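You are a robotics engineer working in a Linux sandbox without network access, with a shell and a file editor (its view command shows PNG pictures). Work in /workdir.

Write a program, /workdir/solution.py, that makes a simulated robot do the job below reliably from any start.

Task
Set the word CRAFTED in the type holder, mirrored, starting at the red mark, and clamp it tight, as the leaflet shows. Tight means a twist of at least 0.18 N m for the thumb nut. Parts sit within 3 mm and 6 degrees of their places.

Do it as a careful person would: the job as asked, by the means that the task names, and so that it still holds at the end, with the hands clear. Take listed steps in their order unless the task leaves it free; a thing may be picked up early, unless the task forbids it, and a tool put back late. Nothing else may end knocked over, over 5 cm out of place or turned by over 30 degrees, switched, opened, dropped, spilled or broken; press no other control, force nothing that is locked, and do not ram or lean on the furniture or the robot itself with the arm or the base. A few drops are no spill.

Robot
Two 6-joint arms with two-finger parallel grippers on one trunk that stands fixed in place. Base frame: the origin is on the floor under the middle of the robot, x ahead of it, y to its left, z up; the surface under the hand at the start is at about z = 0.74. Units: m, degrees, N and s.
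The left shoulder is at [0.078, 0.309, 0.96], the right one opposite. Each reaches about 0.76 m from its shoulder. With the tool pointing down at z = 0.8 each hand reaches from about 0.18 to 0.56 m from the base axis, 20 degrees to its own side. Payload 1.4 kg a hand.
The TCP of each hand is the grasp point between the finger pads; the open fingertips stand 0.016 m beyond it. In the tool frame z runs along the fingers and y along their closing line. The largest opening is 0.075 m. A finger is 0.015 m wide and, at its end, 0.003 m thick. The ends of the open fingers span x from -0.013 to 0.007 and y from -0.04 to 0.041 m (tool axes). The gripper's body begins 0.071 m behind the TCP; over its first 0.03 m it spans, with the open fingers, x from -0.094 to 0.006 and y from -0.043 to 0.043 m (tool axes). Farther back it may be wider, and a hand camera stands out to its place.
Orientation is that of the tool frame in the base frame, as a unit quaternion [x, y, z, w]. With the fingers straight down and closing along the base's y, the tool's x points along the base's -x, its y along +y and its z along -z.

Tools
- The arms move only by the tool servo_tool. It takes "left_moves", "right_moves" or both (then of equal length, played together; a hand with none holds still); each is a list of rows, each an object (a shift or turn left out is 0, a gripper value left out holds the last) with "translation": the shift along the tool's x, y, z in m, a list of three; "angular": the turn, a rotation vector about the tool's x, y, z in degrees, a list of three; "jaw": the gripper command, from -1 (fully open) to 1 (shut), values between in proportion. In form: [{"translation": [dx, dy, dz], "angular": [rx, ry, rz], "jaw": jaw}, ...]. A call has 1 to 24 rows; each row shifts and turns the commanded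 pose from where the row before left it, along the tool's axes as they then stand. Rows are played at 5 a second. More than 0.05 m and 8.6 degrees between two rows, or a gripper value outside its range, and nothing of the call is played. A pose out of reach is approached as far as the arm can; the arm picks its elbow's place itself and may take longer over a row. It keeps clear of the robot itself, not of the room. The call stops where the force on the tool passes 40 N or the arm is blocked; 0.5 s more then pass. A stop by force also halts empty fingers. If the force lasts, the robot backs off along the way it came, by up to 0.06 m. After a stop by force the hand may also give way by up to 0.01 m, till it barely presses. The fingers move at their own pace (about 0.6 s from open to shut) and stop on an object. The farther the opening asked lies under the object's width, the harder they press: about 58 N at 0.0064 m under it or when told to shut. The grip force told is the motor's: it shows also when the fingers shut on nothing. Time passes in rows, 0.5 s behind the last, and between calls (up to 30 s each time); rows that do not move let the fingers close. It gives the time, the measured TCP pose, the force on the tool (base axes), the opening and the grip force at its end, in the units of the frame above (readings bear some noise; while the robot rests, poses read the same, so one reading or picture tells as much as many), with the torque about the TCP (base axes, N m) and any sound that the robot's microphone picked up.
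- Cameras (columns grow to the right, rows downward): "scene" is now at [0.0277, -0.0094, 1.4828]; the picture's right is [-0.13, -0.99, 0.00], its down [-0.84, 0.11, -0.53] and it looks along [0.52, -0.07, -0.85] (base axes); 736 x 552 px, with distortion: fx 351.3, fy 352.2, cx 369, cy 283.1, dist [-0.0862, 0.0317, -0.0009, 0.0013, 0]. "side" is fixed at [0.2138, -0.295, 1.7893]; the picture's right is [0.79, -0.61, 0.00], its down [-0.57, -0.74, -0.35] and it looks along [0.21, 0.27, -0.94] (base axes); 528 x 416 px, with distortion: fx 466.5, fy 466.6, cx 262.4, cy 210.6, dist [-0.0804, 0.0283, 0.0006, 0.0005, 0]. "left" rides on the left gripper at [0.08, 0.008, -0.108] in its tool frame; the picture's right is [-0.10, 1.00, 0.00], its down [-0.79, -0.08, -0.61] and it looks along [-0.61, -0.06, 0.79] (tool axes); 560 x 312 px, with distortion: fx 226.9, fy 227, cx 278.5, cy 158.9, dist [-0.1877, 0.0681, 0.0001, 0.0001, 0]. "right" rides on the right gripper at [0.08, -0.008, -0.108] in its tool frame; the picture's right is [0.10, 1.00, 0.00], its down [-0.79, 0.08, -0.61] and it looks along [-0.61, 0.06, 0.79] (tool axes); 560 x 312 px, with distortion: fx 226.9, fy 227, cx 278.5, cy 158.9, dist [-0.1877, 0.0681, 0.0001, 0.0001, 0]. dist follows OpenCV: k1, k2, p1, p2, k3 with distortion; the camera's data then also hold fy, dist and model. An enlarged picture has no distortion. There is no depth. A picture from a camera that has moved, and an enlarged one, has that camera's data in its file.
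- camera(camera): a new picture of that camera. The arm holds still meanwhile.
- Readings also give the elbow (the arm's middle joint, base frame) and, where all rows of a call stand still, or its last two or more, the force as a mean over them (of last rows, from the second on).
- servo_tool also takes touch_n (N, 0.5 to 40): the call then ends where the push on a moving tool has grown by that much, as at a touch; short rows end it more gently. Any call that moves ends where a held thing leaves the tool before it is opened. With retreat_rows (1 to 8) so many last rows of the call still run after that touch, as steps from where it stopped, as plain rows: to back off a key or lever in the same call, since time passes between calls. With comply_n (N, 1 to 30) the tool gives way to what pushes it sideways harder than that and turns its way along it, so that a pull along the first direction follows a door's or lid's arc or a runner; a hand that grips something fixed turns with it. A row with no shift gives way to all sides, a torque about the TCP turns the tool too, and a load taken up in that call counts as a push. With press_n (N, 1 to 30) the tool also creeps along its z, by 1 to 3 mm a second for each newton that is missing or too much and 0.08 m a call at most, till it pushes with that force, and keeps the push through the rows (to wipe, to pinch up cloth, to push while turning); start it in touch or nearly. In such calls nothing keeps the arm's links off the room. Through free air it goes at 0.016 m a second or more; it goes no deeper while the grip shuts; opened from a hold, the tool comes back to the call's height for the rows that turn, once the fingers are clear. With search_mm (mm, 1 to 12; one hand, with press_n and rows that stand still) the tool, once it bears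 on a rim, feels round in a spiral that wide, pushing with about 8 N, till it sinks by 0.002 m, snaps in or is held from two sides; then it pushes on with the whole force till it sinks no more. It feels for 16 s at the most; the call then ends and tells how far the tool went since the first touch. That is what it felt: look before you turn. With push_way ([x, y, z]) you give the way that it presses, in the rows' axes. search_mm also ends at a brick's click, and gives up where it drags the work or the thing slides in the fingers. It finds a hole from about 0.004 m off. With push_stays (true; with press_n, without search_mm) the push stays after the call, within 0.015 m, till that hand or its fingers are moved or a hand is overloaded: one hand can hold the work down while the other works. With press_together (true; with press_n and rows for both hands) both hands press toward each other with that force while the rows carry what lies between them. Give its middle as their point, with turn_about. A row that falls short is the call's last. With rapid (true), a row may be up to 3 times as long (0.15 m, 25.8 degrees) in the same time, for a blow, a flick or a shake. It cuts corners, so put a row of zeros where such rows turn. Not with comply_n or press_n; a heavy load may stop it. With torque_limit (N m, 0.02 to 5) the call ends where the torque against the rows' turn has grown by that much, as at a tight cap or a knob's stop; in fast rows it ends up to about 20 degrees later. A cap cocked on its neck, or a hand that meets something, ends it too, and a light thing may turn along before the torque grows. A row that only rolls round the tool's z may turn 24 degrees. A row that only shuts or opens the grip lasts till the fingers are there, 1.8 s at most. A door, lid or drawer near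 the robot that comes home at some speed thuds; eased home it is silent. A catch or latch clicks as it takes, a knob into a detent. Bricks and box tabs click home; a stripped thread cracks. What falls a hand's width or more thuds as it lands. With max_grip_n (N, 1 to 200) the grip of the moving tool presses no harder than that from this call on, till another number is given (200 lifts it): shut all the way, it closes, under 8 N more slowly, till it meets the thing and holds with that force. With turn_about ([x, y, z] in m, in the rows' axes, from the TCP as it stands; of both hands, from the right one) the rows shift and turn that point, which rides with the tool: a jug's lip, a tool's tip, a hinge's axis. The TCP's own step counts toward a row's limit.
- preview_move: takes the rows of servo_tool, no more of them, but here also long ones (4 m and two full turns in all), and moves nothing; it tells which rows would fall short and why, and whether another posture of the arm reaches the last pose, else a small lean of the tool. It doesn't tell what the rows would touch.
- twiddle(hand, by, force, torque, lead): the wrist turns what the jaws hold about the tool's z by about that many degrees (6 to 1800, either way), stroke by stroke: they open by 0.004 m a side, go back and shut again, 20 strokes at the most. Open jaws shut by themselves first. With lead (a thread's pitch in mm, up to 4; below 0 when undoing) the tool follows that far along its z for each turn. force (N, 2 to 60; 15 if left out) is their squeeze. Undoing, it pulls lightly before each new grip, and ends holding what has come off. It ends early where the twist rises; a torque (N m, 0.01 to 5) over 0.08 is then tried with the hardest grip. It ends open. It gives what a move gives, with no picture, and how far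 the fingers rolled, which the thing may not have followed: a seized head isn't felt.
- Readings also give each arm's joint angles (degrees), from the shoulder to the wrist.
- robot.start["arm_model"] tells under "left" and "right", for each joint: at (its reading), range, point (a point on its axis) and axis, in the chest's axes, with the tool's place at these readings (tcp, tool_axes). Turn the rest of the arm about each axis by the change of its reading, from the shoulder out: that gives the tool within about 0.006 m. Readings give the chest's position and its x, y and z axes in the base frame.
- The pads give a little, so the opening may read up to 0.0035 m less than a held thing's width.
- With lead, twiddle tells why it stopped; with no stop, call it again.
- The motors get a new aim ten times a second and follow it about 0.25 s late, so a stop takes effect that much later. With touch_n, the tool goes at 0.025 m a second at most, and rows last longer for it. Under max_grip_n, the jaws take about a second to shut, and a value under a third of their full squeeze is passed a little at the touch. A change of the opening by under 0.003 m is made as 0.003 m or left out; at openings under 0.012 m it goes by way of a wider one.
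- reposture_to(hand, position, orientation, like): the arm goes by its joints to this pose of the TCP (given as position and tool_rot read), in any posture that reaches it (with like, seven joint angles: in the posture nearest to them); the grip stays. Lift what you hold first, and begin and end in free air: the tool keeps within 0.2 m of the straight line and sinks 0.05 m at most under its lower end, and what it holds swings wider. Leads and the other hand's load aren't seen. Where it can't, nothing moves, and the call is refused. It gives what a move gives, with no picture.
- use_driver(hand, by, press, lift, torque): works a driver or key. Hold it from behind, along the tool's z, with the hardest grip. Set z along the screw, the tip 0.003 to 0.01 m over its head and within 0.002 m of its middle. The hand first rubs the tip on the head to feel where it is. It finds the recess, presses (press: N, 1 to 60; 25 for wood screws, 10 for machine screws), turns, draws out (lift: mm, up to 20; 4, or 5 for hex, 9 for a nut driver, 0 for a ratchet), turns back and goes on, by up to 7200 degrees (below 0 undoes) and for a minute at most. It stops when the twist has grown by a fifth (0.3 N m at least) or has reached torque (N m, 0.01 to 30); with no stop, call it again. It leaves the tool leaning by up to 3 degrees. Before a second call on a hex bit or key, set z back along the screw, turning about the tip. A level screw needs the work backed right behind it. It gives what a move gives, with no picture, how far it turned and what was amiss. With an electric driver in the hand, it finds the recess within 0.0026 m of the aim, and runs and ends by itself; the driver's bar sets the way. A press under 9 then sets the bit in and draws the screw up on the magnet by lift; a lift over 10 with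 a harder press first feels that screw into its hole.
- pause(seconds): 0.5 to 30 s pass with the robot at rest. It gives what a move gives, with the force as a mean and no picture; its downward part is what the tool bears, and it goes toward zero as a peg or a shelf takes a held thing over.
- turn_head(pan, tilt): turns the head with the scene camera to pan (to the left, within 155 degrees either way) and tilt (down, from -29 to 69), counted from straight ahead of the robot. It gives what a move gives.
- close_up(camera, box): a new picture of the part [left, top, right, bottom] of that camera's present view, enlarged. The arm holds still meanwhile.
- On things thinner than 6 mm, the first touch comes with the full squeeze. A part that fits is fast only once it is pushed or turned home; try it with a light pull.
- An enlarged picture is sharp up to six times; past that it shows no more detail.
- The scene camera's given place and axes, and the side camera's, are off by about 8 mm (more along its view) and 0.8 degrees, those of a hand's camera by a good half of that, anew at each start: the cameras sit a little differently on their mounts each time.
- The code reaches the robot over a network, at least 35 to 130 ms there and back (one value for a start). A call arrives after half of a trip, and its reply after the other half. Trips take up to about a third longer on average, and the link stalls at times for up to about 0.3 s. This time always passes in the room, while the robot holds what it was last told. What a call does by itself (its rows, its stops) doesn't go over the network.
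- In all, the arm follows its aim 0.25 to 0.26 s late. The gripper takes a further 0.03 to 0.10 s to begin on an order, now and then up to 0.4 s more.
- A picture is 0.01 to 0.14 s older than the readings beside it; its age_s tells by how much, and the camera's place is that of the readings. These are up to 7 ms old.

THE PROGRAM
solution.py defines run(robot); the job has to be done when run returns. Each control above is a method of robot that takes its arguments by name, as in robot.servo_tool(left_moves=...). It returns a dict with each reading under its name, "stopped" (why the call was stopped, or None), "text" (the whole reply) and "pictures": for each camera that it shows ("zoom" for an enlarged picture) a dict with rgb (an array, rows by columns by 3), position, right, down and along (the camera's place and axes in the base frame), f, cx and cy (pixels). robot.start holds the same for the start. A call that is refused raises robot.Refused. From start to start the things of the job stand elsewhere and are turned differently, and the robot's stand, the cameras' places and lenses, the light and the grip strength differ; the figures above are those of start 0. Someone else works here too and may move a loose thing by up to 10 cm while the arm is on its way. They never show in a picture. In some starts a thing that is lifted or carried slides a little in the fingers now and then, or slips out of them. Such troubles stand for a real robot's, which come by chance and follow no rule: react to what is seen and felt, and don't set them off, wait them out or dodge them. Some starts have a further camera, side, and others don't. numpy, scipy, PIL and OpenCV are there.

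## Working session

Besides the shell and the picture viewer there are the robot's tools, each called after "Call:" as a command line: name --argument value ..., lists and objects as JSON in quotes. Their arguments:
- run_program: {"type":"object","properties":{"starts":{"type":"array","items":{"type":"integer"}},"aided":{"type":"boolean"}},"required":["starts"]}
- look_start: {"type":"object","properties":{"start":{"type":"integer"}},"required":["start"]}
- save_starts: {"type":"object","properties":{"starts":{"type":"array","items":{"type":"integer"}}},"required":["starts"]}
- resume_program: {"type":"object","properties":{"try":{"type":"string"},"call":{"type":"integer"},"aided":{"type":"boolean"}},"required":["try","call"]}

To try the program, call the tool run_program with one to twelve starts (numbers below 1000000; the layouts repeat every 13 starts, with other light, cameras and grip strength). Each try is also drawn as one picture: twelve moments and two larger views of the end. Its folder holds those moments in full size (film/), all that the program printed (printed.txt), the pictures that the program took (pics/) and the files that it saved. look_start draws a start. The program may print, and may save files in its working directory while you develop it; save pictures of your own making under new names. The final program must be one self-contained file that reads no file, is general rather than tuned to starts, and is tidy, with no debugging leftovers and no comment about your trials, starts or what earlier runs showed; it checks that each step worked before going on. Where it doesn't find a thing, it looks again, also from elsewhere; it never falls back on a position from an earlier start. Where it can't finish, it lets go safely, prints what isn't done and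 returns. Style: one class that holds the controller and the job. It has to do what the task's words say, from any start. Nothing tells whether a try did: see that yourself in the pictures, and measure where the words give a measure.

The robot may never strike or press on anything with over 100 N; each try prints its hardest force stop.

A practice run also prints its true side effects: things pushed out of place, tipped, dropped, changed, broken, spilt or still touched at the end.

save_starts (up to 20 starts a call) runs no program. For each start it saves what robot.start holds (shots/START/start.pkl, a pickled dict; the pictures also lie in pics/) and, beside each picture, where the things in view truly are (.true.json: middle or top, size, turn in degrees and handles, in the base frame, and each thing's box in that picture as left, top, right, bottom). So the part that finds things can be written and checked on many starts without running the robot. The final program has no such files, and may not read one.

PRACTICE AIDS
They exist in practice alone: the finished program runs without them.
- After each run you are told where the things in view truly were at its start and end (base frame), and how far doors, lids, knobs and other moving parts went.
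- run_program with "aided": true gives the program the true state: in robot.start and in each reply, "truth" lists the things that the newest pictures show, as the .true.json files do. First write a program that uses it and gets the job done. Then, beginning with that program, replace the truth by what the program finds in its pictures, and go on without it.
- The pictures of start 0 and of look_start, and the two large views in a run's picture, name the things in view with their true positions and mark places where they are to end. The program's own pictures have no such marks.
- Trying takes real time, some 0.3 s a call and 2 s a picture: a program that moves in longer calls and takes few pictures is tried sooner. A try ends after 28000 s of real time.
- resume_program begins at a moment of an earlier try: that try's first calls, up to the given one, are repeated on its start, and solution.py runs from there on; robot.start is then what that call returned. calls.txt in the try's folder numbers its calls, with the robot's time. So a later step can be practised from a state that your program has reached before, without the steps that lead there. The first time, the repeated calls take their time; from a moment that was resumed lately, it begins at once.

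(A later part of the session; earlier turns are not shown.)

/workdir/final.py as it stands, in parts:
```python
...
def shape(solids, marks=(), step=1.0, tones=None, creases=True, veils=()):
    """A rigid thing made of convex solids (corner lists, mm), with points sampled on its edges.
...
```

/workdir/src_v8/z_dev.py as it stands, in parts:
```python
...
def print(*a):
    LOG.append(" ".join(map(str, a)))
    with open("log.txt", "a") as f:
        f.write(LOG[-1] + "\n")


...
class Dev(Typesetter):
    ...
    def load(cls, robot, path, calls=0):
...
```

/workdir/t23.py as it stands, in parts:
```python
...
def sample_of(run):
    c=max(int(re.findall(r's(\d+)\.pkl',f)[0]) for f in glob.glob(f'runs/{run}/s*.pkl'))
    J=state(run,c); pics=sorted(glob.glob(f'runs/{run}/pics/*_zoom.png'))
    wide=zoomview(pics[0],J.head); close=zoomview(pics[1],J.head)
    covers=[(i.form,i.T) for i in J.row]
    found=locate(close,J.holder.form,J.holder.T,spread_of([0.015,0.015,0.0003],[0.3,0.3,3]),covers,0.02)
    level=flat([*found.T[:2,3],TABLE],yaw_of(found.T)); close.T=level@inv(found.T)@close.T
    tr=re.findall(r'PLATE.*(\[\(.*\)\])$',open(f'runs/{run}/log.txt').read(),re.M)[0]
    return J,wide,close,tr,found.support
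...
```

Call:
run_program --starts '[118,119,120,121,122,123,124,125,126,127,128,129]'

```text
start 118: the program ran to its end; ended at 2323 s after 1119 calls; force stops 1, the hardest at 40 N; side effects: none; picture: runs/066_start118/film.png
truly, at the start (base frame, m): type holder middle [0.515, -0.08, 0.758], turned -90.0 degrees; brass letter c middle [0.551, 0.249, 0.761], turned -28.0 degrees; brass letter r middle [0.746, 0.23, 0.755], turned 95.0 degrees; brass letter a middle [0.39, 0.152, 0.755], turned 16.0 degrees; brass letter f middle [0.588, 0.027, 0.755], turned -92.0 degrees; brass letter t middle [0.506, 0.111, 0.761], turned 32.0 degrees; brass letter e middle [0.472, 0.274, 0.761], turned -179.0 degrees; brass letter d middle [0.676, 0.186, 0.755], turned -99.0 degrees; blank spacer middle [0.393, -0.243, 0.752], turned 161.0 degrees; clamp plate middle [0.574, -0.335, 0.756], turned -90.0 degrees; thumb nut middle [0.504, -0.329, 0.751], turned 90.0 degrees; thumb nut middle [0.286, -0.336, 0.745], turned -81.0 degrees; yellow duster middle [0.541, 0.434, 0.75], its own corners [[0.682, 0.357, 0.741], [0.616, 0.542, 0.741], [0.437, 0.536, 0.743], [0.431, 0.36, 0.741]], 58% lying open; clamp plate board middle [0.539, -0.335, 0.747], turned -90.0 degrees; brass letter p middle [0.482, 0.187, 0.761], turned 92.0 degrees; brass letter g middle [0.535, 0.189, 0.761], turned -91.0 degrees
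truly, at the end (base frame, m): type holder middle [0.515, -0.08, 0.758], turned -90.0 degrees; brass letter c middle [0.516, -0.131, 0.765], turned -90.0 degrees; brass letter r middle [0.516, -0.116, 0.765], turned -90.0 degrees; brass letter a middle [0.516, -0.1, 0.765], turned -90.0 degrees; brass letter f middle [0.516, -0.085, 0.765], turned -90.0 degrees; brass letter t middle [0.516, -0.072, 0.765], turned -90.0 degrees; brass letter e middle [0.516, -0.059, 0.765], turned -90.0 degrees; brass letter d middle [0.516, -0.044, 0.765], turned -90.0 degrees; blank spacer middle [0.516, -0.029, 0.763], turned -89.0 degrees; clamp plate middle [0.516, -0.079, 0.764], turned 90.0 degrees; thumb nut middle [0.516, -0.177, 0.771], turned -10.0 degrees; thumb nut middle [0.516, 0.017, 0.771], turned 40.0 degrees; yellow duster middle [0.541, 0.434, 0.75], its own corners [[0.682, 0.357, 0.741], [0.616, 0.542, 0.741], [0.437, 0.536, 0.743], [0.431, 0.36, 0.741]], 58% lying open; clamp plate board middle [0.539, -0.335, 0.747], turned -90.0 degrees; brass letter p middle [0.483, 0.187, 0.761], turned 92.0 degrees; brass letter g middle [0.536, 0.189, 0.761], turned -91.0 degrees
Looking again, as the R isn't where it was.
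Looking again, as the left arm stopped in row 15 (left hand): the force on the tool passed its limit at 40 N (the readings are from after the stop); the commanded pose is now the measured one.
Looking again, as the spacer doesn't go into the slot.

start 119: the program ran to its end; ended at 1787 s after 980 calls; force stops 0; side effects: none; picture: runs/066_start119/film.png
truly, at the start (base frame, m): type holder middle [0.503, 0.021, 0.758], turned -91.0 degrees; brass letter c middle [0.519, 0.34, 0.761], turned -93.0 degrees; brass letter r middle [0.691, 0.289, 0.755], turned -115.0 degrees; brass letter a middle [0.404, 0.225, 0.748], turned -109.0 degrees; brass letter f middle [0.563, 0.14, 0.755], turned 61.0 degrees; brass letter t middle [0.498, 0.18, 0.761], turned -8.0 degrees; brass letter e middle [0.485, 0.327, 0.761], turned 22.0 degrees; brass letter d middle [0.573, 0.21, 0.761], turned 172.0 degrees; blank spacer middle [0.566, -0.086, 0.752], turned -63.0 degrees; clamp plate middle [0.575, -0.235, 0.756], turned -90.0 degrees; thumb nut middle [0.505, -0.23, 0.751], turned 90.0 degrees; thumb nut middle [0.43, -0.024, 0.745], turned 42.0 degrees; brass letter p middle [0.459, 0.285, 0.761], turned 81.0 degrees; brass letter g middle [0.512, 0.278, 0.761], turned -102.0 degrees; letter board middle [0.512, 0.278, 0.743], turned -97.0 degrees; clamp plate board middle [0.54, -0.235, 0.747], turned -90.0 degrees
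truly, at the end (base frame, m): type holder middle [0.503, 0.021, 0.758], turned -91.0 degrees; brass letter c middle [0.504, -0.03, 0.765], turned -91.0 degrees; brass letter r middle [0.504, -0.015, 0.765], turned -91.0 degrees; brass letter a middle [0.504, 0.001, 0.765], turned -91.0 degrees; brass letter f middle [0.504, 0.016, 0.765], turned -91.0 degrees; brass letter t middle [0.504, 0.029, 0.765], turned -91.0 degrees; brass letter e middle [0.504, 0.042, 0.765], turned -91.0 degrees; brass letter d middle [0.504, 0.057, 0.765], turned -91.0 degrees; blank spacer middle [0.504, 0.071, 0.762], turned 91.0 degrees; clamp plate middle [0.504, 0.022, 0.764], turned -91.0 degrees; thumb nut middle [0.505, 0.118, 0.771], turned -14.0 degrees; thumb nut middle [0.503, -0.076, 0.771], turned -61.0 degrees; brass letter p middle [0.459, 0.285, 0.761], turned 81.0 degrees; yellow duster middle [0.541, 0.534, 0.75], its own corners [[0.682, 0.457, 0.741], [0.616, 0.642, 0.741], [0.437, 0.636, 0.743], [0.431, 0.46, 0.741]], 58% lying open; brass letter g middle [0.512, 0.278, 0.761], turned -102.0 degrees; letter board middle [0.512, 0.278, 0.743], turned -97.0 degrees

start 120: the program ran to its end; ended at 1936 s after 922 calls; force stops 0; side effects: none; picture: runs/066_start120/film.png
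truly, at the start (base frame, m): type holder middle [0.524, -0.179, 0.758], turned -91.0 degrees; brass letter c middle [0.523, 0.205, 0.749], turned 2.0 degrees; brass letter r middle [0.738, 0.117, 0.755], turned 106.0 degrees; brass letter a middle [0.413, -0.091, 0.755], turned 79.0 degrees; brass letter f middle [0.562, 0.016, 0.761], turned -119.0 degrees; brass letter t middle [0.534, -0.028, 0.761], turned -14.0 degrees; brass letter e middle [0.485, 0.095, 0.761], turned -120.0 degrees; brass letter d middle [0.587, 0.056, 0.761], turned 4.0 degrees; blank spacer middle [0.399, -0.138, 0.752], turned 95.0 degrees; clamp plate middle [0.575, -0.436, 0.756], turned -89.0 degrees; thumb nut middle [0.505, -0.432, 0.751], turned 91.0 degrees; thumb nut middle [0.416, -0.527, 0.745], turned 121.0 degrees; yellow duster middle [0.541, 0.334, 0.75], its own corners [[0.682, 0.257, 0.741], [0.617, 0.442, 0.741], [0.438, 0.436, 0.743], [0.431, 0.259, 0.741]], 58% lying open; clamp plate board middle [0.54, -0.437, 0.747], turned -89.0 degrees; brass letter p middle [0.487, 0.065, 0.761], turned 89.0 degrees
truly, at the end (base frame, m): type holder middle [0.524, -0.179, 0.758], turned -91.0 degrees; brass letter c middle [0.523, -0.23, 0.765], turned -92.0 degrees; brass letter r middle [0.523, -0.215, 0.765], turned -92.0 degrees; brass letter a middle [0.524, -0.199, 0.765], turned -92.0 degrees; brass letter f middle [0.524, -0.184, 0.765], turned -92.0 degrees; brass letter t middle [0.525, -0.171, 0.765], turned -92.0 degrees; brass letter e middle [0.525, -0.158, 0.765], turned -92.0 degrees; brass letter d middle [0.525, -0.143, 0.765], turned -92.0 degrees; blank spacer middle [0.526, -0.129, 0.762], turned 88.0 degrees; clamp plate middle [0.524, -0.179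, 0.764], turned 88.0 degrees; thumb nut middle [0.522, -0.276, 0.771], turned -7.0 degrees; thumb nut middle [0.527, -0.082, 0.771], turned 19.0 degrees; clamp plate board middle [0.54, -0.437, 0.747], turned -89.0 degrees; yellow duster middle [0.541, 0.334, 0.75], its own corners [[0.682, 0.257, 0.741], [0.617, 0.442, 0.741], [0.438, 0.436, 0.743], [0.431, 0.259, 0.741]], 58% lying open

start 121: the program ran to its end; ended at 1962 s after 1052 calls; force stops 0; side effects: none; picture: runs/066_start121/film.png
truly, at the start (base frame, m): type holder middle [0.491, -0.081, 0.758], turned -81.0 degrees; brass letter c middle [0.542, 0.257, 0.761], turned 5.0 degrees; brass letter r middle [0.611, 0.257, 0.761], turned 131.0 degrees; brass letter a middle [0.412, 0.043, 0.755], turned 125.0 degrees; brass letter f middle [0.603, -0.04, 0.755], turned -104.0 degrees; brass letter t middle [0.531, 0.102, 0.761], turned 159.0 degrees; brass letter e middle [0.419, 0.133, 0.755], turned -124.0 degrees; brass letter d middle [0.653, 0.156, 0.748], turned 146.0 degrees; blank spacer middle [0.707, -0.307, 0.752], turned 170.0 degrees; clamp plate middle [0.575, -0.365, 0.756], turned -99.0 degrees; thumb nut middle [0.507, -0.349, 0.751], turned 81.0 degrees; thumb nut middle [0.414, -0.254, 0.745], turned 33.0 degrees; brass letter p middle [0.499, 0.157, 0.761], turned 92.0 degrees; clamp plate board middle [0.541, -0.36, 0.747], turned -99.0 degrees; brass letter g middle [0.552, 0.16, 0.761], turned -91.0 degrees; letter board middle [0.552, 0.16, 0.743], turned -87.0 degrees
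truly, at the end (base frame, m): type holder middle [0.491, -0.081, 0.758], turned -81.0 degrees; brass letter c middle [0.5, -0.131, 0.765], turned -81.0 degrees; brass letter r middle [0.497, -0.116, 0.765], turned -81.0 degrees; brass letter a middle [0.495, -0.1, 0.765], turned -81.0 degrees; brass letter f middle [0.492, -0.086, 0.765], turned -81.0 degrees; brass letter t middle [0.49, -0.073, 0.765], turned -81.0 degrees; brass letter e middle [0.488, -0.06, 0.765], turned -81.0 degrees; brass letter d middle [0.486, -0.045, 0.765], turned -81.0 degrees; blank spacer middle [0.484, -0.03, 0.763], turned -80.0 degrees; clamp plate middle [0.492, -0.081, 0.764], turned 99.0 degrees; thumb nut middle [0.477, 0.015, 0.771], turned -7.0 degrees; thumb nut middle [0.507, -0.177, 0.771], turned -55.0 degrees; yellow duster middle [0.541, 0.434, 0.75], its own corners [[0.682, 0.357, 0.741], [0.617, 0.542, 0.741], [0.438, 0.536, 0.743], [0.431, 0.359, 0.741]], 58% lying open; clamp plate board middle [0.541, -0.36, 0.747], turned -99.0 degrees

start 122: the program ran to its end; ended at 2225 s after 1133 calls; force stops 0; side effects: none; picture: runs/066_start122/film.png
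truly, at the start (base frame, m): type holder middle [0.512, -0.127, 0.758], turned -93.0 degrees; brass letter c middle [0.569, 0.169, 0.761], turned 167.0 degrees; brass letter r middle [0.648, 0.185, 0.755], turned 142.0 degrees; brass letter a middle [0.421, -0.073, 0.755], turned -94.0 degrees; brass letter f middle [0.598, 0.062, 0.761], turned -22.0 degrees; brass letter t middle [0.541, 0.028, 0.761], turned -80.0 degrees; brass letter e middle [0.437, 0.169, 0.746], turned -5.0 degrees; brass letter d middle [0.65, 0.005, 0.755], turned 57.0 degrees; blank spacer middle [0.712, -0.459, 0.752], turned 90.0 degrees; clamp plate middle [0.572, -0.387, 0.756], turned -89.0 degrees; thumb nut middle [0.502, -0.383, 0.751], turned 91.0 degrees; thumb nut middle [0.439, -0.204, 0.745], turned 155.0 degrees; yellow duster middle [0.541, 0.384, 0.75], its own corners [[0.682, 0.307, 0.741], [0.617, 0.492, 0.741], [0.438, 0.486, 0.743], [0.431, 0.309, 0.741]], 58% lying open; clamp plate board middle [0.537, -0.387, 0.747], turned -89.0 degrees; brass letter p middle [0.479, 0.116, 0.761], turned 87.0 degrees; brass letter g middle [0.532, 0.115, 0.761], turned -96.0 degrees
truly, at the end (base frame, m): type holder middle [0.513, -0.128, 0.758], turned -93.0 degrees; brass letter c middle [0.511, -0.178, 0.765], turned -93.0 degrees; brass letter r middle [0.512, -0.164, 0.765], turned -93.0 degrees; brass letter a middle [0.513, -0.147, 0.765], turned -93.0 degrees; brass letter f middle [0.513, -0.133, 0.765], turned -93.0 degrees; brass letter t middle [0.514, -0.12, 0.765], turned -93.0 degrees; brass letter e middle [0.515, -0.106, 0.765], turned -93.0 degrees; brass letter d middle [0.516, -0.092, 0.765], turned -93.0 degrees; blank spacer middle [0.516, -0.077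, 0.762], turned -93.0 degrees; clamp plate middle [0.513, -0.128, 0.764], turned 87.0 degrees; thumb nut middle [0.518, -0.031, 0.771], turned -9.0 degrees; thumb nut middle [0.51, -0.225, 0.771], turned 48.0 degrees; clamp plate board middle [0.543, -0.387, 0.747], turned -89.0 degrees; yellow duster middle [0.541, 0.384, 0.75], its own corners [[0.682, 0.307, 0.741], [0.617, 0.492, 0.741], [0.438, 0.486, 0.743], [0.431, 0.309, 0.741]], 58% lying open
Looking again, as the right arm stopped in row 5 (right hand): the held thing left the tool; the commanded pose is now the measured one.

start 123: the program ran to its end; ended at 2748 s after 1173 calls; force stops 0; side effects: none; picture: runs/066_start123/film.png
truly, at the start (base frame, m): type holder middle [0.519, -0.082, 0.758], turned -92.0 degrees; brass letter c middle [0.563, 0.3, 0.761], turned 112.0 degrees; brass letter r middle [0.661, 0.253, 0.755], turned -94.0 degrees; brass letter a middle [0.474, 0.161, 0.761], turned 75.0 degrees; brass letter f middle [0.66, 0.039, 0.755], turned -86.0 degrees; brass letter t middle [0.514, 0.072, 0.747], turned -155.0 degrees; brass letter e middle [0.475, 0.239, 0.761], turned -8.0 degrees; brass letter d middle [0.727, 0.156, 0.755], turned 89.0 degrees; blank spacer middle [0.647, -0.258, 0.752], turned -128.0 degrees; clamp plate middle [0.575, -0.335, 0.756], turned -90.0 degrees; thumb nut middle [0.505, -0.33, 0.751], turned 90.0 degrees; thumb nut middle [0.448, -0.133, 0.745], turned 18.0 degrees; clamp plate board middle [0.54, -0.335, 0.747], turned -90.0 degrees; yellow duster middle [0.541, 0.434, 0.75], its own corners [[0.682, 0.357, 0.741], [0.617, 0.542, 0.741], [0.438, 0.536, 0.743], [0.431, 0.359, 0.741]], 58% lying open; brass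 letter p middle [0.493, 0.195, 0.761], turned 93.0 degrees; brass letter g middle [0.546, 0.199, 0.761], turned -90.0 degrees
truly, at the end (base frame, m): type holder middle [0.519, -0.082, 0.758], turned -92.0 degrees; brass letter c middle [0.518, -0.133, 0.765], turned -93.0 degrees; brass letter r middle [0.519, -0.118, 0.765], turned -93.0 degrees; brass letter a middle [0.519, -0.102, 0.765], turned -93.0 degrees; brass letter f middle [0.52, -0.087, 0.765], turned -93.0 degrees; brass letter t middle [0.521, -0.074, 0.765], turned -93.0 degrees; brass letter e middle [0.521, -0.061, 0.765], turned -92.0 degrees; brass letter d middle [0.522, -0.047, 0.765], turned -93.0 degrees; blank spacer middle [0.522, -0.031, 0.763], turned -92.0 degrees; clamp plate middle [0.52, -0.082, 0.764], turned 87.0 degrees; thumb nut middle [0.524, 0.015, 0.771], turned 21.0 degrees; thumb nut middle [0.516, -0.179, 0.771], turned -77.0 degrees; yellow duster middle [0.541, 0.434, 0.75], its own corners [[0.682, 0.357, 0.741], [0.617, 0.542, 0.741], [0.438, 0.536, 0.743], [0.431, 0.359, 0.741]], 58% lying open; clamp plate board middle [0.54, -0.335, 0.747], turned -90.0 degrees; brass letter p middle [0.494, 0.195, 0.761], turned 93.0 degrees
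Looking again, as something stops the hand above the D.
Looking again, as the left arm doesn't reach that far.
Looking again, as the left arm doesn't reach that far.
Looking again, as the D reads as something else from close by.

start 124: the program ran to its end; ended at 2559 s after 1133 calls; force stops 0; side effects: none; picture: runs/066_start124/film.png
truly, at the start (base frame, m): type holder middle [0.515, -0.08, 0.758], turned -90.0 degrees; brass letter c middle [0.528, 0.25, 0.761], turned -97.0 degrees; brass letter r middle [0.655, 0.205, 0.755], turned -101.0 degrees; brass letter a middle [0.437, 0.16, 0.761], turned -122.0 degrees; brass letter f middle [0.651, 0.059, 0.755], turned 175.0 degrees; brass letter t middle [0.514, 0.057, 0.749], turned -174.0 degrees; brass letter e middle [0.476, 0.261, 0.761], turned -106.0 degrees; brass letter d middle [0.719, 0.174, 0.755], turned 164.0 degrees; blank spacer middle [0.668, -0.253, 0.752], turned -176.0 degrees; clamp plate middle [0.572, -0.346, 0.756], turned -92.0 degrees; thumb nut middle [0.502, -0.339, 0.751], turned 88.0 degrees; thumb nut middle [0.412, -0.198, 0.745], turned -27.0 degrees; clamp plate board middle [0.537, -0.345, 0.747], turned -92.0 degrees; yellow duster middle [0.541, 0.434, 0.75], its own corners [[0.682, 0.357, 0.741], [0.617, 0.542, 0.741], [0.438, 0.536, 0.743], [0.431, 0.359, 0.741]], 58% lying open; brass letter p middle [0.464, 0.2, 0.761], turned 77.0 degrees; brass letter g middle [0.516, 0.189, 0.761], turned -106.0 degrees
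truly, at the end (base frame, m): type holder middle [0.515, -0.08, 0.758], turned -90.0 degrees; brass letter c middle [0.516, -0.131, 0.765], turned -90.0 degrees; brass letter r middle [0.516, -0.116, 0.765], turned -90.0 degrees; brass letter a middle [0.516, -0.1, 0.765], turned -90.0 degrees; brass letter f middle [0.516, -0.085, 0.765], turned -90.0 degrees; brass letter t middle [0.516, -0.072, 0.765], turned -90.0 degrees; brass letter e middle [0.516, -0.059, 0.765], turned -90.0 degrees; brass letter d middle [0.516, -0.044, 0.765], turned -90.0 degrees; blank spacer middle [0.516, -0.03, 0.763], turned -90.0 degrees; clamp plate middle [0.516, -0.079, 0.764], turned 90.0 degrees; thumb nut middle [0.516, 0.017, 0.771], turned 16.0 degrees; thumb nut middle [0.516, -0.177, 0.771], turned -130.0 degrees; yellow duster middle [0.541, 0.434, 0.75], its own corners [[0.682, 0.357, 0.741], [0.617, 0.542, 0.741], [0.438, 0.536, 0.743], [0.431, 0.359, 0.741]], 58% lying open; clamp plate board middle [0.542, -0.345, 0.747], turned -92.0 degrees; brass letter p middle [0.464, 0.2, 0.761], turned 77.0 degrees
Looking again, as the spacer doesn't go into the slot.

start 125: the program ran to its end; ended at 1992 s after 999 calls; force stops 0; side effects: none; picture: runs/066_start125/film.png
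truly, at the start (base frame, m): type holder middle [0.536, 0.023, 0.758], turned -94.0 degrees; brass letter c middle [0.521, 0.315, 0.761], turned -39.0 degrees; brass letter r middle [0.654, 0.286, 0.748], turned -173.0 degrees; brass letter a middle [0.422, 0.146, 0.755], turned 36.0 degrees; brass letter f middle [0.6, 0.166, 0.761], turned -113.0 degrees; brass letter t middle [0.54, 0.203, 0.761], turned 89.0 degrees; brass letter e middle [0.403, 0.275, 0.755], turned -11.0 degrees; brass letter d middle [0.603, 0.241, 0.761], turned -1.0 degrees; blank spacer middle [0.45, -0.101, 0.752], turned -166.0 degrees; clamp plate middle [0.574, -0.256, 0.756], turned -85.0 degrees; thumb nut middle [0.504, -0.258, 0.751], turned 95.0 degrees; thumb nut middle [0.365, -0.126, 0.745], turned -15.0 degrees; brass letter p middle [0.487, 0.265, 0.761], turned 89.0 degrees; brass letter g middle [0.54, 0.265, 0.761], turned -94.0 degrees; letter board middle [0.54, 0.265, 0.743], turned -90.0 degrees; clamp plate board middle [0.539, -0.26, 0.747], turned -85.0 degrees
truly, at the end (base frame, m): type holder middle [0.535, 0.023, 0.758], turned -94.0 degrees; brass letter c middle [0.533, -0.028, 0.765], turned -94.0 degrees; brass letter r middle [0.534, -0.013, 0.765], turned -94.0 degrees; brass letter a middle [0.535, 0.003, 0.765], turned -94.0 degrees; brass letter f middle [0.536, 0.018, 0.765], turned -94.0 degrees; brass letter t middle [0.537, 0.031, 0.765], turned -94.0 degrees; brass letter e middle [0.538, 0.044, 0.765], turned -95.0 degrees; brass letter d middle [0.539, 0.059, 0.765], turned -95.0 degrees; blank spacer middle [0.54, 0.073, 0.762], turned 87.0 degrees; clamp plate middle [0.536, 0.023, 0.764], turned -94.0 degrees; thumb nut middle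 [0.543, 0.12, 0.771], turned 48.0 degrees; thumb nut middle [0.53, -0.074, 0.771], turned -121.0 degrees; brass letter p middle [0.487, 0.265, 0.761], turned 89.0 degrees; yellow duster middle [0.541, 0.534, 0.75], its own corners [[0.682, 0.457, 0.741], [0.616, 0.642, 0.741], [0.437, 0.636, 0.743], [0.431, 0.46, 0.741]], 58% lying open; brass letter g middle [0.54, 0.265, 0.761], turned -94.0 degrees; letter board middle [0.54, 0.265, 0.743], turned -90.0 degrees

start 126: the program ran to its end; ended at 2532 s after 1164 calls; force stops 0; side effects: none; picture: runs/066_start126/film.png
truly, at the start (base frame, m): type holder middle [0.54, 0.021, 0.758], turned -95.0 degrees; brass letter c middle [0.56, 0.361, 0.761], turned -160.0 degrees; brass letter r middle [0.587, 0.305, 0.761], turned -1.0 degrees; brass letter a middle [0.433, 0.191, 0.749], turned 103.0 degrees; brass letter f middle [0.657, 0.091, 0.755], turned -5.0 degrees; brass letter t middle [0.558, 0.184, 0.761], turned -137.0 degrees; brass letter e middle [0.383, 0.306, 0.755], turned -84.0 degrees; brass letter d middle [0.597, 0.269, 0.761], turned -85.0 degrees; blank spacer middle [0.428, -0.262, 0.752], turned 44.0 degrees; clamp plate middle [0.576, -0.25, 0.756], turned -89.0 degrees; thumb nut middle [0.506, -0.246, 0.751], turned 91.0 degrees; thumb nut middle [0.337, -0.111, 0.745], turned -145.0 degrees; yellow duster middle [0.541, 0.534, 0.75], its own corners [[0.682, 0.457, 0.741], [0.617, 0.642, 0.741], [0.438, 0.636, 0.743], [0.431, 0.459, 0.741]], 58% lying open; brass letter p middle [0.491, 0.269, 0.761], turned 89.0 degrees; brass letter g middle [0.544, 0.269, 0.761], turned -94.0 degrees; clamp plate board middle [0.541, -0.251, 0.747], turned -89.0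 degrees
truly, at the end (base frame, m): type holder middle [0.54, 0.021, 0.758], turned -94.0 degrees; brass letter c middle [0.537, -0.03, 0.765], turned -94.0 degrees; brass letter r middle [0.538, -0.015, 0.765], turned -94.0 degrees; brass letter a middle [0.539, 0.001, 0.765], turned -94.0 degrees; brass letter f middle [0.54, 0.015, 0.765], turned -94.0 degrees; brass letter t middle [0.541, 0.028, 0.765], turned -94.0 degrees; brass letter e middle [0.542, 0.042, 0.765], turned -94.0 degrees; brass letter d middle [0.544, 0.056, 0.765], turned -94.0 degrees; blank spacer middle [0.545, 0.071, 0.763], turned 86.0 degrees; clamp plate middle [0.541, 0.02, 0.764], turned -95.0 degrees; thumb nut middle [0.533, -0.076, 0.771], turned -11.0 degrees; thumb nut middle [0.548, 0.117, 0.771], turned 112.0 degrees; brass letter p middle [0.491, 0.269, 0.761], turned 89.0 degrees; yellow duster middle [0.541, 0.534, 0.75], its own corners [[0.682, 0.457, 0.741], [0.617, 0.642, 0.741], [0.438, 0.636, 0.743], [0.431, 0.459, 0.741]], 58% lying open; brass letter g middle [0.544, 0.269, 0.761], turned -94.0 degrees; letter board middle [0.544, 0.269, 0.743], turned -90.0 degrees
Looking again, as the left arm stopped in row 5 (left hand): the held thing left the tool; the commanded pose is now the measured one.
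Looking again, as something stops the hand above the brass.
Looking again, as the brass isn't where it was.

start 127: the program ran to its end; ended at 1893 s after 1015 calls; force stops 0; side effects: none; picture: runs/066_start127/film.png
truly, at the start (base frame, m): type holder middle [0.497, -0.175, 0.758], turned -90.0 degrees; brass letter c middle [0.559, 0.162, 0.761], turned 116.0 degrees; brass letter r middle [0.661, 0.156, 0.749], turned -80.0 degrees; brass letter a middle [0.432, 0.029, 0.755], turned 78.0 degrees; brass letter f middle [0.596, -0.149, 0.755], turned -6.0 degrees; brass letter t middle [0.556, -0.013, 0.761], turned -50.0 degrees; brass letter e middle [0.43, 0.157, 0.755], turned 171.0 degrees; brass letter d middle [0.67, 0.041, 0.755], turned 103.0 degrees; blank spacer middle [0.637, -0.295, 0.752], turned -154.0 degrees; clamp plate middle [0.575, -0.435, 0.756], turned -90.0 degrees; thumb nut middle [0.505, -0.43, 0.751], turned 90.0 degrees; thumb nut middle [0.403, -0.258, 0.745], turned -64.0 degrees; yellow duster middle [0.541, 0.334, 0.75], its own corners [[0.682, 0.257, 0.741], [0.617, 0.442, 0.741], [0.438, 0.436, 0.743], [0.431, 0.259, 0.741]], 58% lying open; clamp plate board middle [0.54, -0.435, 0.747], turned -90.0 degrees; brass letter p middle [0.487, 0.065, 0.761], turned 89.0 degrees; brass letter g middle [0.54, 0.065, 0.761], turned -94.0 degrees
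truly, at the end (base frame, m): type holder middle [0.497, -0.175, 0.758], turned -90.0 degrees; brass letter c middle [0.498, -0.226, 0.765], turned -90.0 degrees; brass letter r middle [0.498, -0.211, 0.765], turned -90.0 degrees; brass letter a middle [0.498, -0.195, 0.765], turned -90.0 degrees; brass letter f middle [0.498, -0.18, 0.765], turned -90.0 degrees; brass letter t middle [0.498, -0.167, 0.765], turned -90.0 degrees; brass letter e middle [0.498, -0.154, 0.765], turned -90.0 degrees; brass letter d middle [0.498, -0.139, 0.765], turned -90.0 degrees; blank spacer middle [0.499, -0.125, 0.762], turned -90.0 degrees; clamp plate middle [0.499, -0.175, 0.764], turned 90.0 degrees; thumb nut middle [0.499, -0.078, 0.771], turned -7.0 degrees; thumb nut middle [0.498, -0.272, 0.771], turned -162.0 degrees; clamp plate board middle [0.543, -0.435, 0.747], turned -90.0 degrees; yellow duster middle [0.541, 0.334, 0.75], its own corners [[0.682, 0.257, 0.741], [0.617, 0.442, 0.741], [0.438, 0.436, 0.743], [0.431, 0.259, 0.741]], 58% lying open

start 128: the program ran to its end; ended at 1949 s after 1024 calls; force stops 0; side effects: none; picture: runs/066_start128/film.png
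truly, at the start (base frame, m): type holder middle [0.48, -0.08, 0.758], turned -83.0 degrees; brass letter c middle [0.553, 0.305, 0.747], turned 80.0 degrees; brass letter r middle [0.557, 0.229, 0.761], turned 34.0 degrees; brass letter a middle [0.483, 0.109, 0.761], turned -159.0 degrees; brass letter f middle [0.562, -0.041, 0.755], turned 2.0 degrees; brass letter t middle [0.519, 0.112, 0.761], turned 87.0 degrees; brass letter e middle [0.47, 0.238, 0.761], turned -96.0 degrees; brass letter d middle [0.67, 0.194, 0.755], turned -157.0 degrees; blank spacer middle [0.56, 0.047, 0.752], turned 92.0 degrees; clamp plate middle [0.575, -0.335, 0.756], turned -90.0 degrees; thumb nut middle [0.505, -0.33, 0.751], turned 90.0 degrees; thumb nut middle [0.4, -0.211, 0.745], turned 131.0 degrees; yellow duster middle [0.541, 0.434, 0.75], its own corners [[0.682, 0.357, 0.741], [0.617, 0.542, 0.741], [0.438, 0.536, 0.743], [0.431, 0.359, 0.741]], 58% lying open; brass letter p middle [0.468, 0.176, 0.761], turned 87.0 degrees; clamp plate board middle [0.54, -0.335, 0.747], turned -90.0 degrees; brass letter g middle [0.521, 0.174, 0.761], turned -96.0 degrees
truly, at the end (base frame, m): type holder middle [0.481, -0.08, 0.758], turned -83.0 degrees; brass letter c middle [0.488, -0.13, 0.765], turned -83.0 degrees; brass letter r middle [0.486, -0.116, 0.765], turned -83.0 degrees; brass letter a middle [0.484, -0.1, 0.765], turned -83.0 degrees; brass letter f middle [0.482, -0.085, 0.765], turned -83.0 degrees; brass letter t middle [0.48, -0.072, 0.765], turned -83.0 degrees; brass letter e middle [0.479, -0.059, 0.765], turned -83.0 degrees; brass letter d middle [0.477, -0.045, 0.765], turned -83.0 degrees; blank spacer middle [0.475, -0.03, 0.762], turned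 97.0 degrees; clamp plate middle [0.482, -0.08, 0.764], turned -83.0 degrees; thumb nut middle [0.47, 0.016, 0.771], turned -2.0 degrees; thumb nut middle [0.493, -0.176, 0.771], turned 34.0 degrees; yellow duster middle [0.541, 0.434, 0.75], its own corners [[0.682, 0.357, 0.741], [0.617, 0.542, 0.741], [0.438, 0.536, 0.743], [0.431, 0.359, 0.741]], 58% lying open; clamp plate board middle [0.54, -0.335, 0.747], turned -90.0 degrees; brass letter p middle [0.468, 0.175, 0.761], turned 87.0 degrees
Looking again, as the R isn't where it was.
Looking again, as the left arm stopped in row 1 (left hand): the held thing left the tool; the commanded pose is now the measured one.
Looking again, as the right arm stopped in row 5 (right hand): the held thing left the tool; the commanded pose is now the measured one.

start 129: the program ran to its end; ended at 1846 s after 997 calls; force stops 0; side effects: none; picture: runs/066_start129/film.png
truly, at the start (base frame, m): type holder middle [0.505, -0.083, 0.758], turned -91.0 degrees; brass letter c middle [0.538, 0.258, 0.761], turned 75.0 degrees; brass letter r middle [0.699, 0.245, 0.755], turned -3.0 degrees; brass letter a middle [0.498, 0.07, 0.761], turned 109.0 degrees; brass letter f middle [0.64, -0.01, 0.755], turned -89.0 degrees; brass letter t middle [0.533, 0.105, 0.761], turned 92.0 degrees; brass letter e middle [0.474, 0.26, 0.761], turned 80.0 degrees; brass letter d middle [0.691, 0.203, 0.755], turned 6.0 degrees; blank spacer middle [0.416, -0.138, 0.752], turned 15.0 degrees; clamp plate middle [0.572, -0.348, 0.756], turned -85.0 degrees; thumb nut middle [0.501, -0.349, 0.751], turned 95.0 degrees; thumb nut middle [0.458, -0.382, 0.749], turned 155.0 degrees; yellow duster middle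 [0.541, 0.434, 0.75], its own corners [[0.682, 0.357, 0.741], [0.616, 0.542, 0.741], [0.437, 0.536, 0.743], [0.431, 0.36, 0.741]], 58% lying open; clamp plate board middle [0.537, -0.351, 0.747], turned -85.0 degrees; brass letter p middle [0.477, 0.164, 0.761], turned 92.0 degrees; brass letter g middle [0.529, 0.167, 0.761], turned -91.0 degrees
truly, at the end (base frame, m): type holder middle [0.505, -0.083, 0.758], turned -91.0 degrees; brass letter c middle [0.505, -0.134, 0.765], turned -91.0 degrees; brass letter r middle [0.505, -0.119, 0.765], turned -91.0 degrees; brass letter a middle [0.506, -0.103, 0.765], turned -91.0 degrees; brass letter f middle [0.506, -0.089, 0.765], turned -91.0 degrees; brass letter t middle [0.506, -0.075, 0.765], turned -91.0 degrees; brass letter e middle [0.506, -0.062, 0.765], turned -91.0 degrees; brass letter d middle [0.506, -0.048, 0.765], turned -91.0 degrees; blank spacer middle [0.506, -0.034, 0.762], turned 90.0 degrees; clamp plate middle [0.505, -0.084, 0.764], turned 89.0 degrees; thumb nut middle [0.504, -0.18, 0.771], turned -6.0 degrees; thumb nut middle [0.507, 0.014, 0.771], turned 129.0 degrees; yellow duster middle [0.541, 0.434, 0.75], its own corners [[0.682, 0.357, 0.741], [0.616, 0.542, 0.741], [0.437, 0.536, 0.743], [0.431, 0.36, 0.741]], 58% lying open; clamp plate board middle [0.542, -0.351, 0.747], turned -85.0 degrees; brass letter p middle [0.477, 0.164, 0.761], turned 92.0 degrees
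Looking again, as the D isn't where it was.
```

```bash
cd /workdir; cmp solution.py final_v2.py && echo same; ls runs/066_start118 runs/066_start118/film; cat runs/066_start*/printed.txt | cut -c1-200; tail -n 30 runs/066_start118/calls.txt | cut -c1-260; cat mont.py
```

```text
same
runs/066_start118:
calls.txt
film
film.png
pics
printed.txt
solution.py

runs/066_start118/film:
00_0s.png
01_50s.png
02_128s.png
03_212s.png
04_329s.png
05_515s.png
06_797s.png
07_988s.png
08_1224s.png
09_1513s.png
10_2074s.png
11_2323s.png
Looking again, as the R isn't where it was.
Looking again, as the left arm stopped in row 15 (left hand): the force on the tool passed its limit at 40 N (the readings are from after the stop); the commanded pose is now the measured one.
Looking again, as the spacer doesn't go into the slot.
Looking again, as the right arm stopped in row 5 (right hand): the held thing left the tool; the commanded pose is now the measured one.
Looking again, as something stops the hand above the D.
Looking again, as the left arm doesn't reach that far.
Looking again, as the left arm doesn't reach that far.
Looking again, as the D reads as something else from close by.
Looking again, as the spacer doesn't go into the slot.
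Looking again, as the left arm stopped in row 5 (left hand): the held thing left the tool; the commanded pose is now the measured one.
Looking again, as something stops the hand above the brass.
Looking again, as the brass isn't where it was.
Looking again, as the R isn't where it was.
Looking again, as the left arm stopped in row 1 (left hand): the held thing left the tool; the commanded pose is now the measured one.
Looking again, as the right arm stopped in row 5 (right hand): the held thing left the tool; the commanded pose is now the measured one.
Looking again, as the D isn't where it was.
1090 2266.3 s servo_tool
1091 2271.2 s servo_tool
1092 2271.3 s close_up
1093 2276.9 s servo_tool
1094 2277.8 s reposture_to
1095 2277.9 s close_up
1096 2278.2 s close_up
1097 2278.7 s close_up
1098 2284.0 s servo_tool
1099 2289.4 s servo_tool
1100 2293.1 s servo_tool
1101 2293.2 s close_up
1102 2297.6 s servo_tool
1103 2298.5 s servo_tool
1104 2298.6 s close_up
1105 2303.6 s servo_tool
1106 2303.7 s close_up
1107 2305.6 s servo_tool
1108 2307.8 s servo_tool
1109 2308.7 s servo_tool
1110 2309.6 s servo_tool
1111 2311.8 s servo_tool
1112 2312.9 s servo_tool
1113 2313.0 s close_up
1114 2315.8 s servo_tool
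1115 2321.3 s servo_tool
1116 2322.2 s reposture_to
1117 2322.3 s close_up
1118 2322.6 s close_up
1119 2323.0 s close_up
import sys
from PIL import Image, ImageDraw
def mont(files,out,cols=2,scale=1.0,label=True):
    ims=[Image.open(f).convert('RGB') for f in files]
    ims=[im.resize((int(im.width*scale),int(im.height*scale)),Image.LANCZOS) if scale!=1 else im for im in ims]
    W=max(i.width for i in ims);H=max(i.height for i in ims)
    rows=(len(ims)+cols-1)//cols
    m=Image.new('RGB',(W*cols,H*rows))
    for j,im in enumerate(ims):
        if label: ImageDraw.Draw(im).text((3,3),files[j].split('/')[-1],fill=(255,0,255))
        m.paste(im,((j%cols)*W,(j//cols)*H))
    m.save(out)
if __name__=='__main__':
    mont(sys.argv[4:],sys.argv[1],int(sys.argv[2]),float(sys.argv[3]))
```

View /workdir/runs/066_start123/film.png

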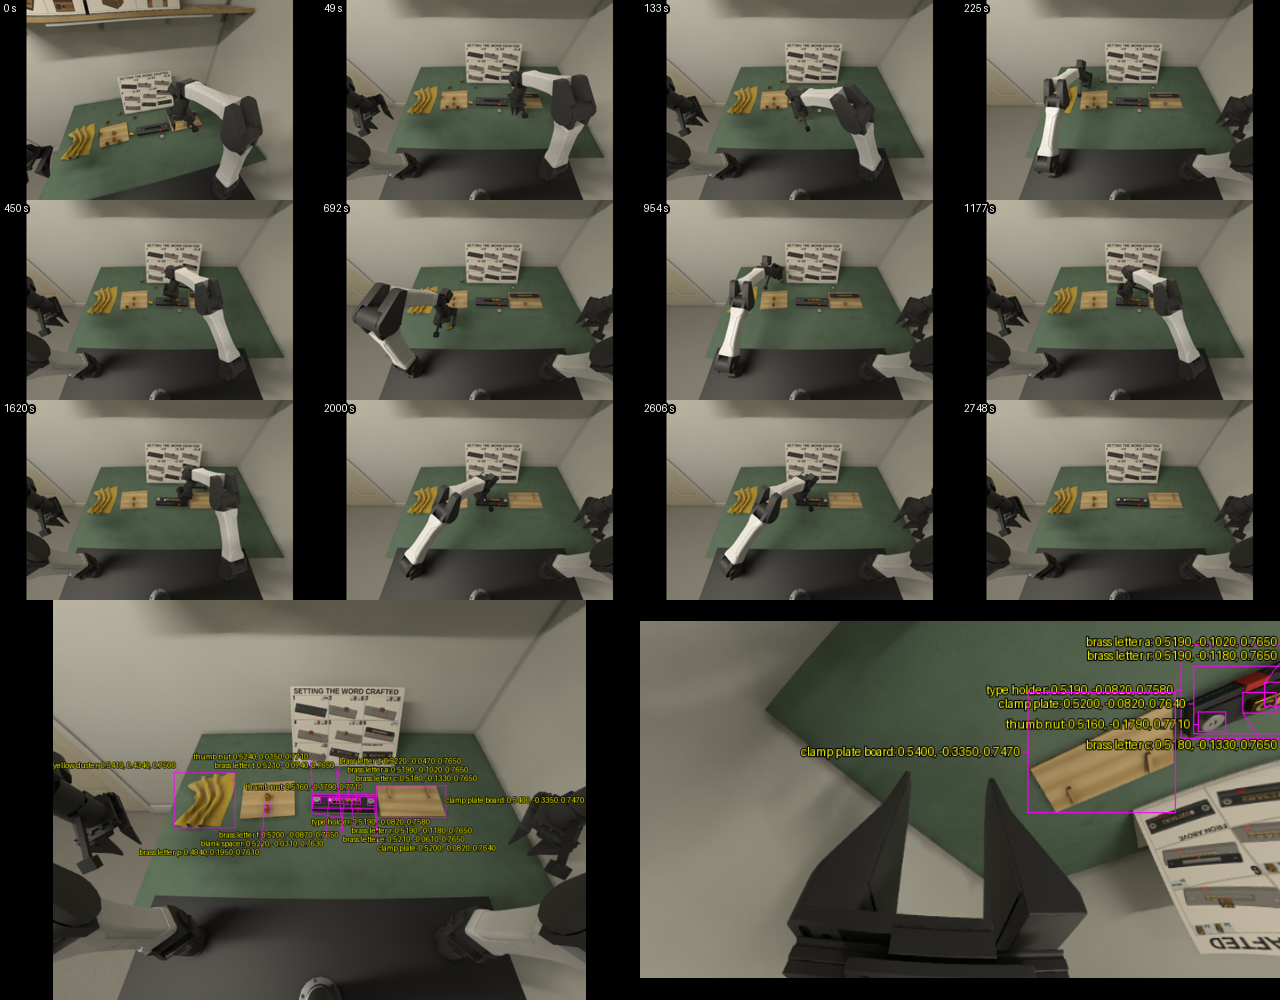

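```bash
cd /workdir; python3 - <<'E'
import glob, cv2, numpy as np
ims=[]
for r in sorted(glob.glob('runs/066_start*')):
    p=sorted(glob.glob(r+'/pics/*_zoom.png'), key=lambda f:int(f.split('/')[-1].split('_')[0]))
    im=cv2.imread(p[-2]); 
    h=im.shape[0]
    im=im[h//2-110:h//2+110].copy()
    cv2.putText(im,r[-3:]+' '+p[-2].split('/')[-1],(5,18),0,0.6,(255,0,255),2); ims.append(im)
print([i.shape for i in ims])
cv2.imwrite('m.png',np.vstack([np.hstack(ims[i:i+2]) for i in range(0,12,2)]))
E
```

```text
[(220, 736, 3), (220, 736, 3), (220, 736, 3), (220, 736, 3), (220, 736, 3), (220, 736, 3), (220, 736, 3), (220, 736, 3), (220, 736, 3), (220, 736, 3), (220, 736, 3), (220, 736, 3)]
```

View /workdir/m.png

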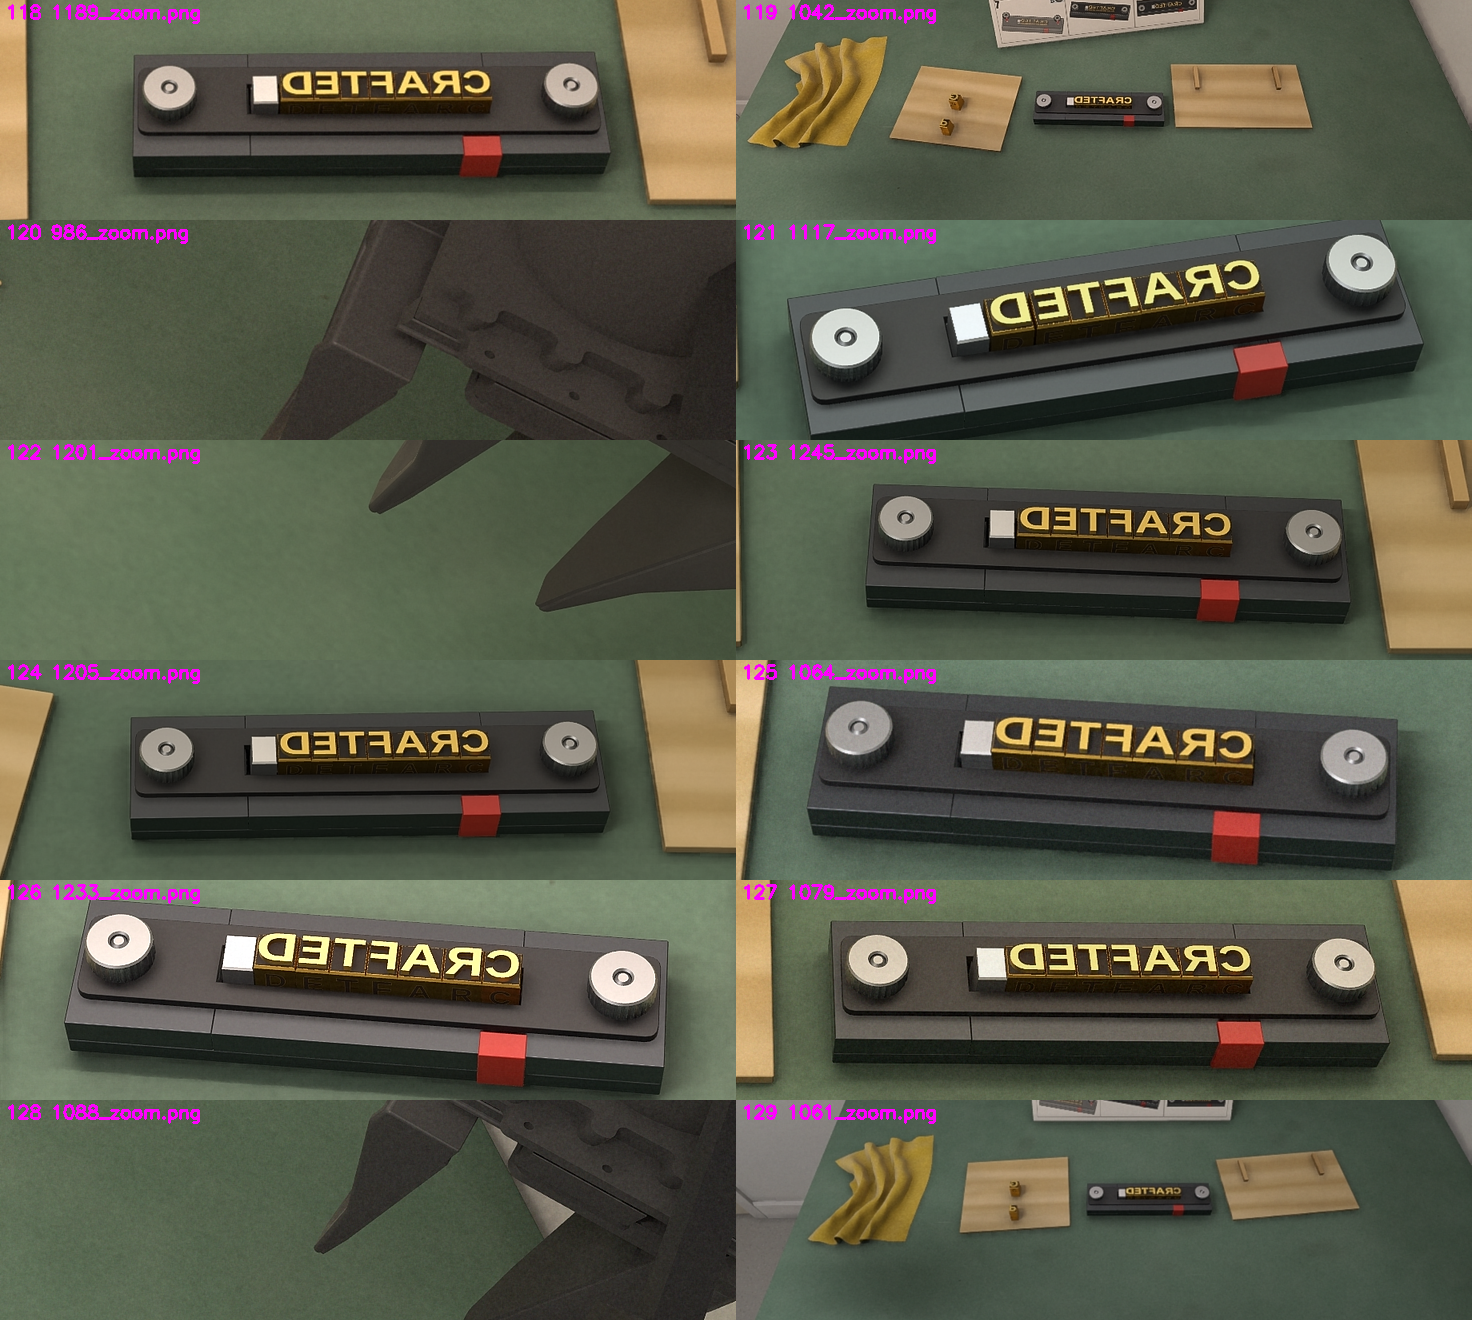

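```bash
cd /workdir; python3 - <<'E'
import glob, cv2, numpy as np, json
ims=[]
for s in (119,120,122,128,129):
    r=f'runs/066_start{s}'
    p=sorted(glob.glob(r+'/pics/*_zoom.png'), key=lambda f:int(f.split('/')[-1].split('_')[0]))
    fs=[json.load(open(f[:-4]+'.json'))['f'] for f in p[-8:]]
    k=max(i for i,f in enumerate(fs) if f<600 and cv2.imread(p[-8:][i]).shape[1]==736)
    f=p[-8:][k+1]
    im=cv2.imread(f); h=im.shape[0]
    im=im[h//2-110:h//2+110].copy()
    cv2.putText(im,r[-3:]+' '+f.split('/')[-1],(5,18),0,0.6,(255,0,255),2); ims.append(im)
ims.append(ims[0]*0)
cv2.imwrite('m.png',np.vstack([np.hstack(ims[i:i+2]) for i in range(0,6,2)]))
E
```

```text
(no output)
```

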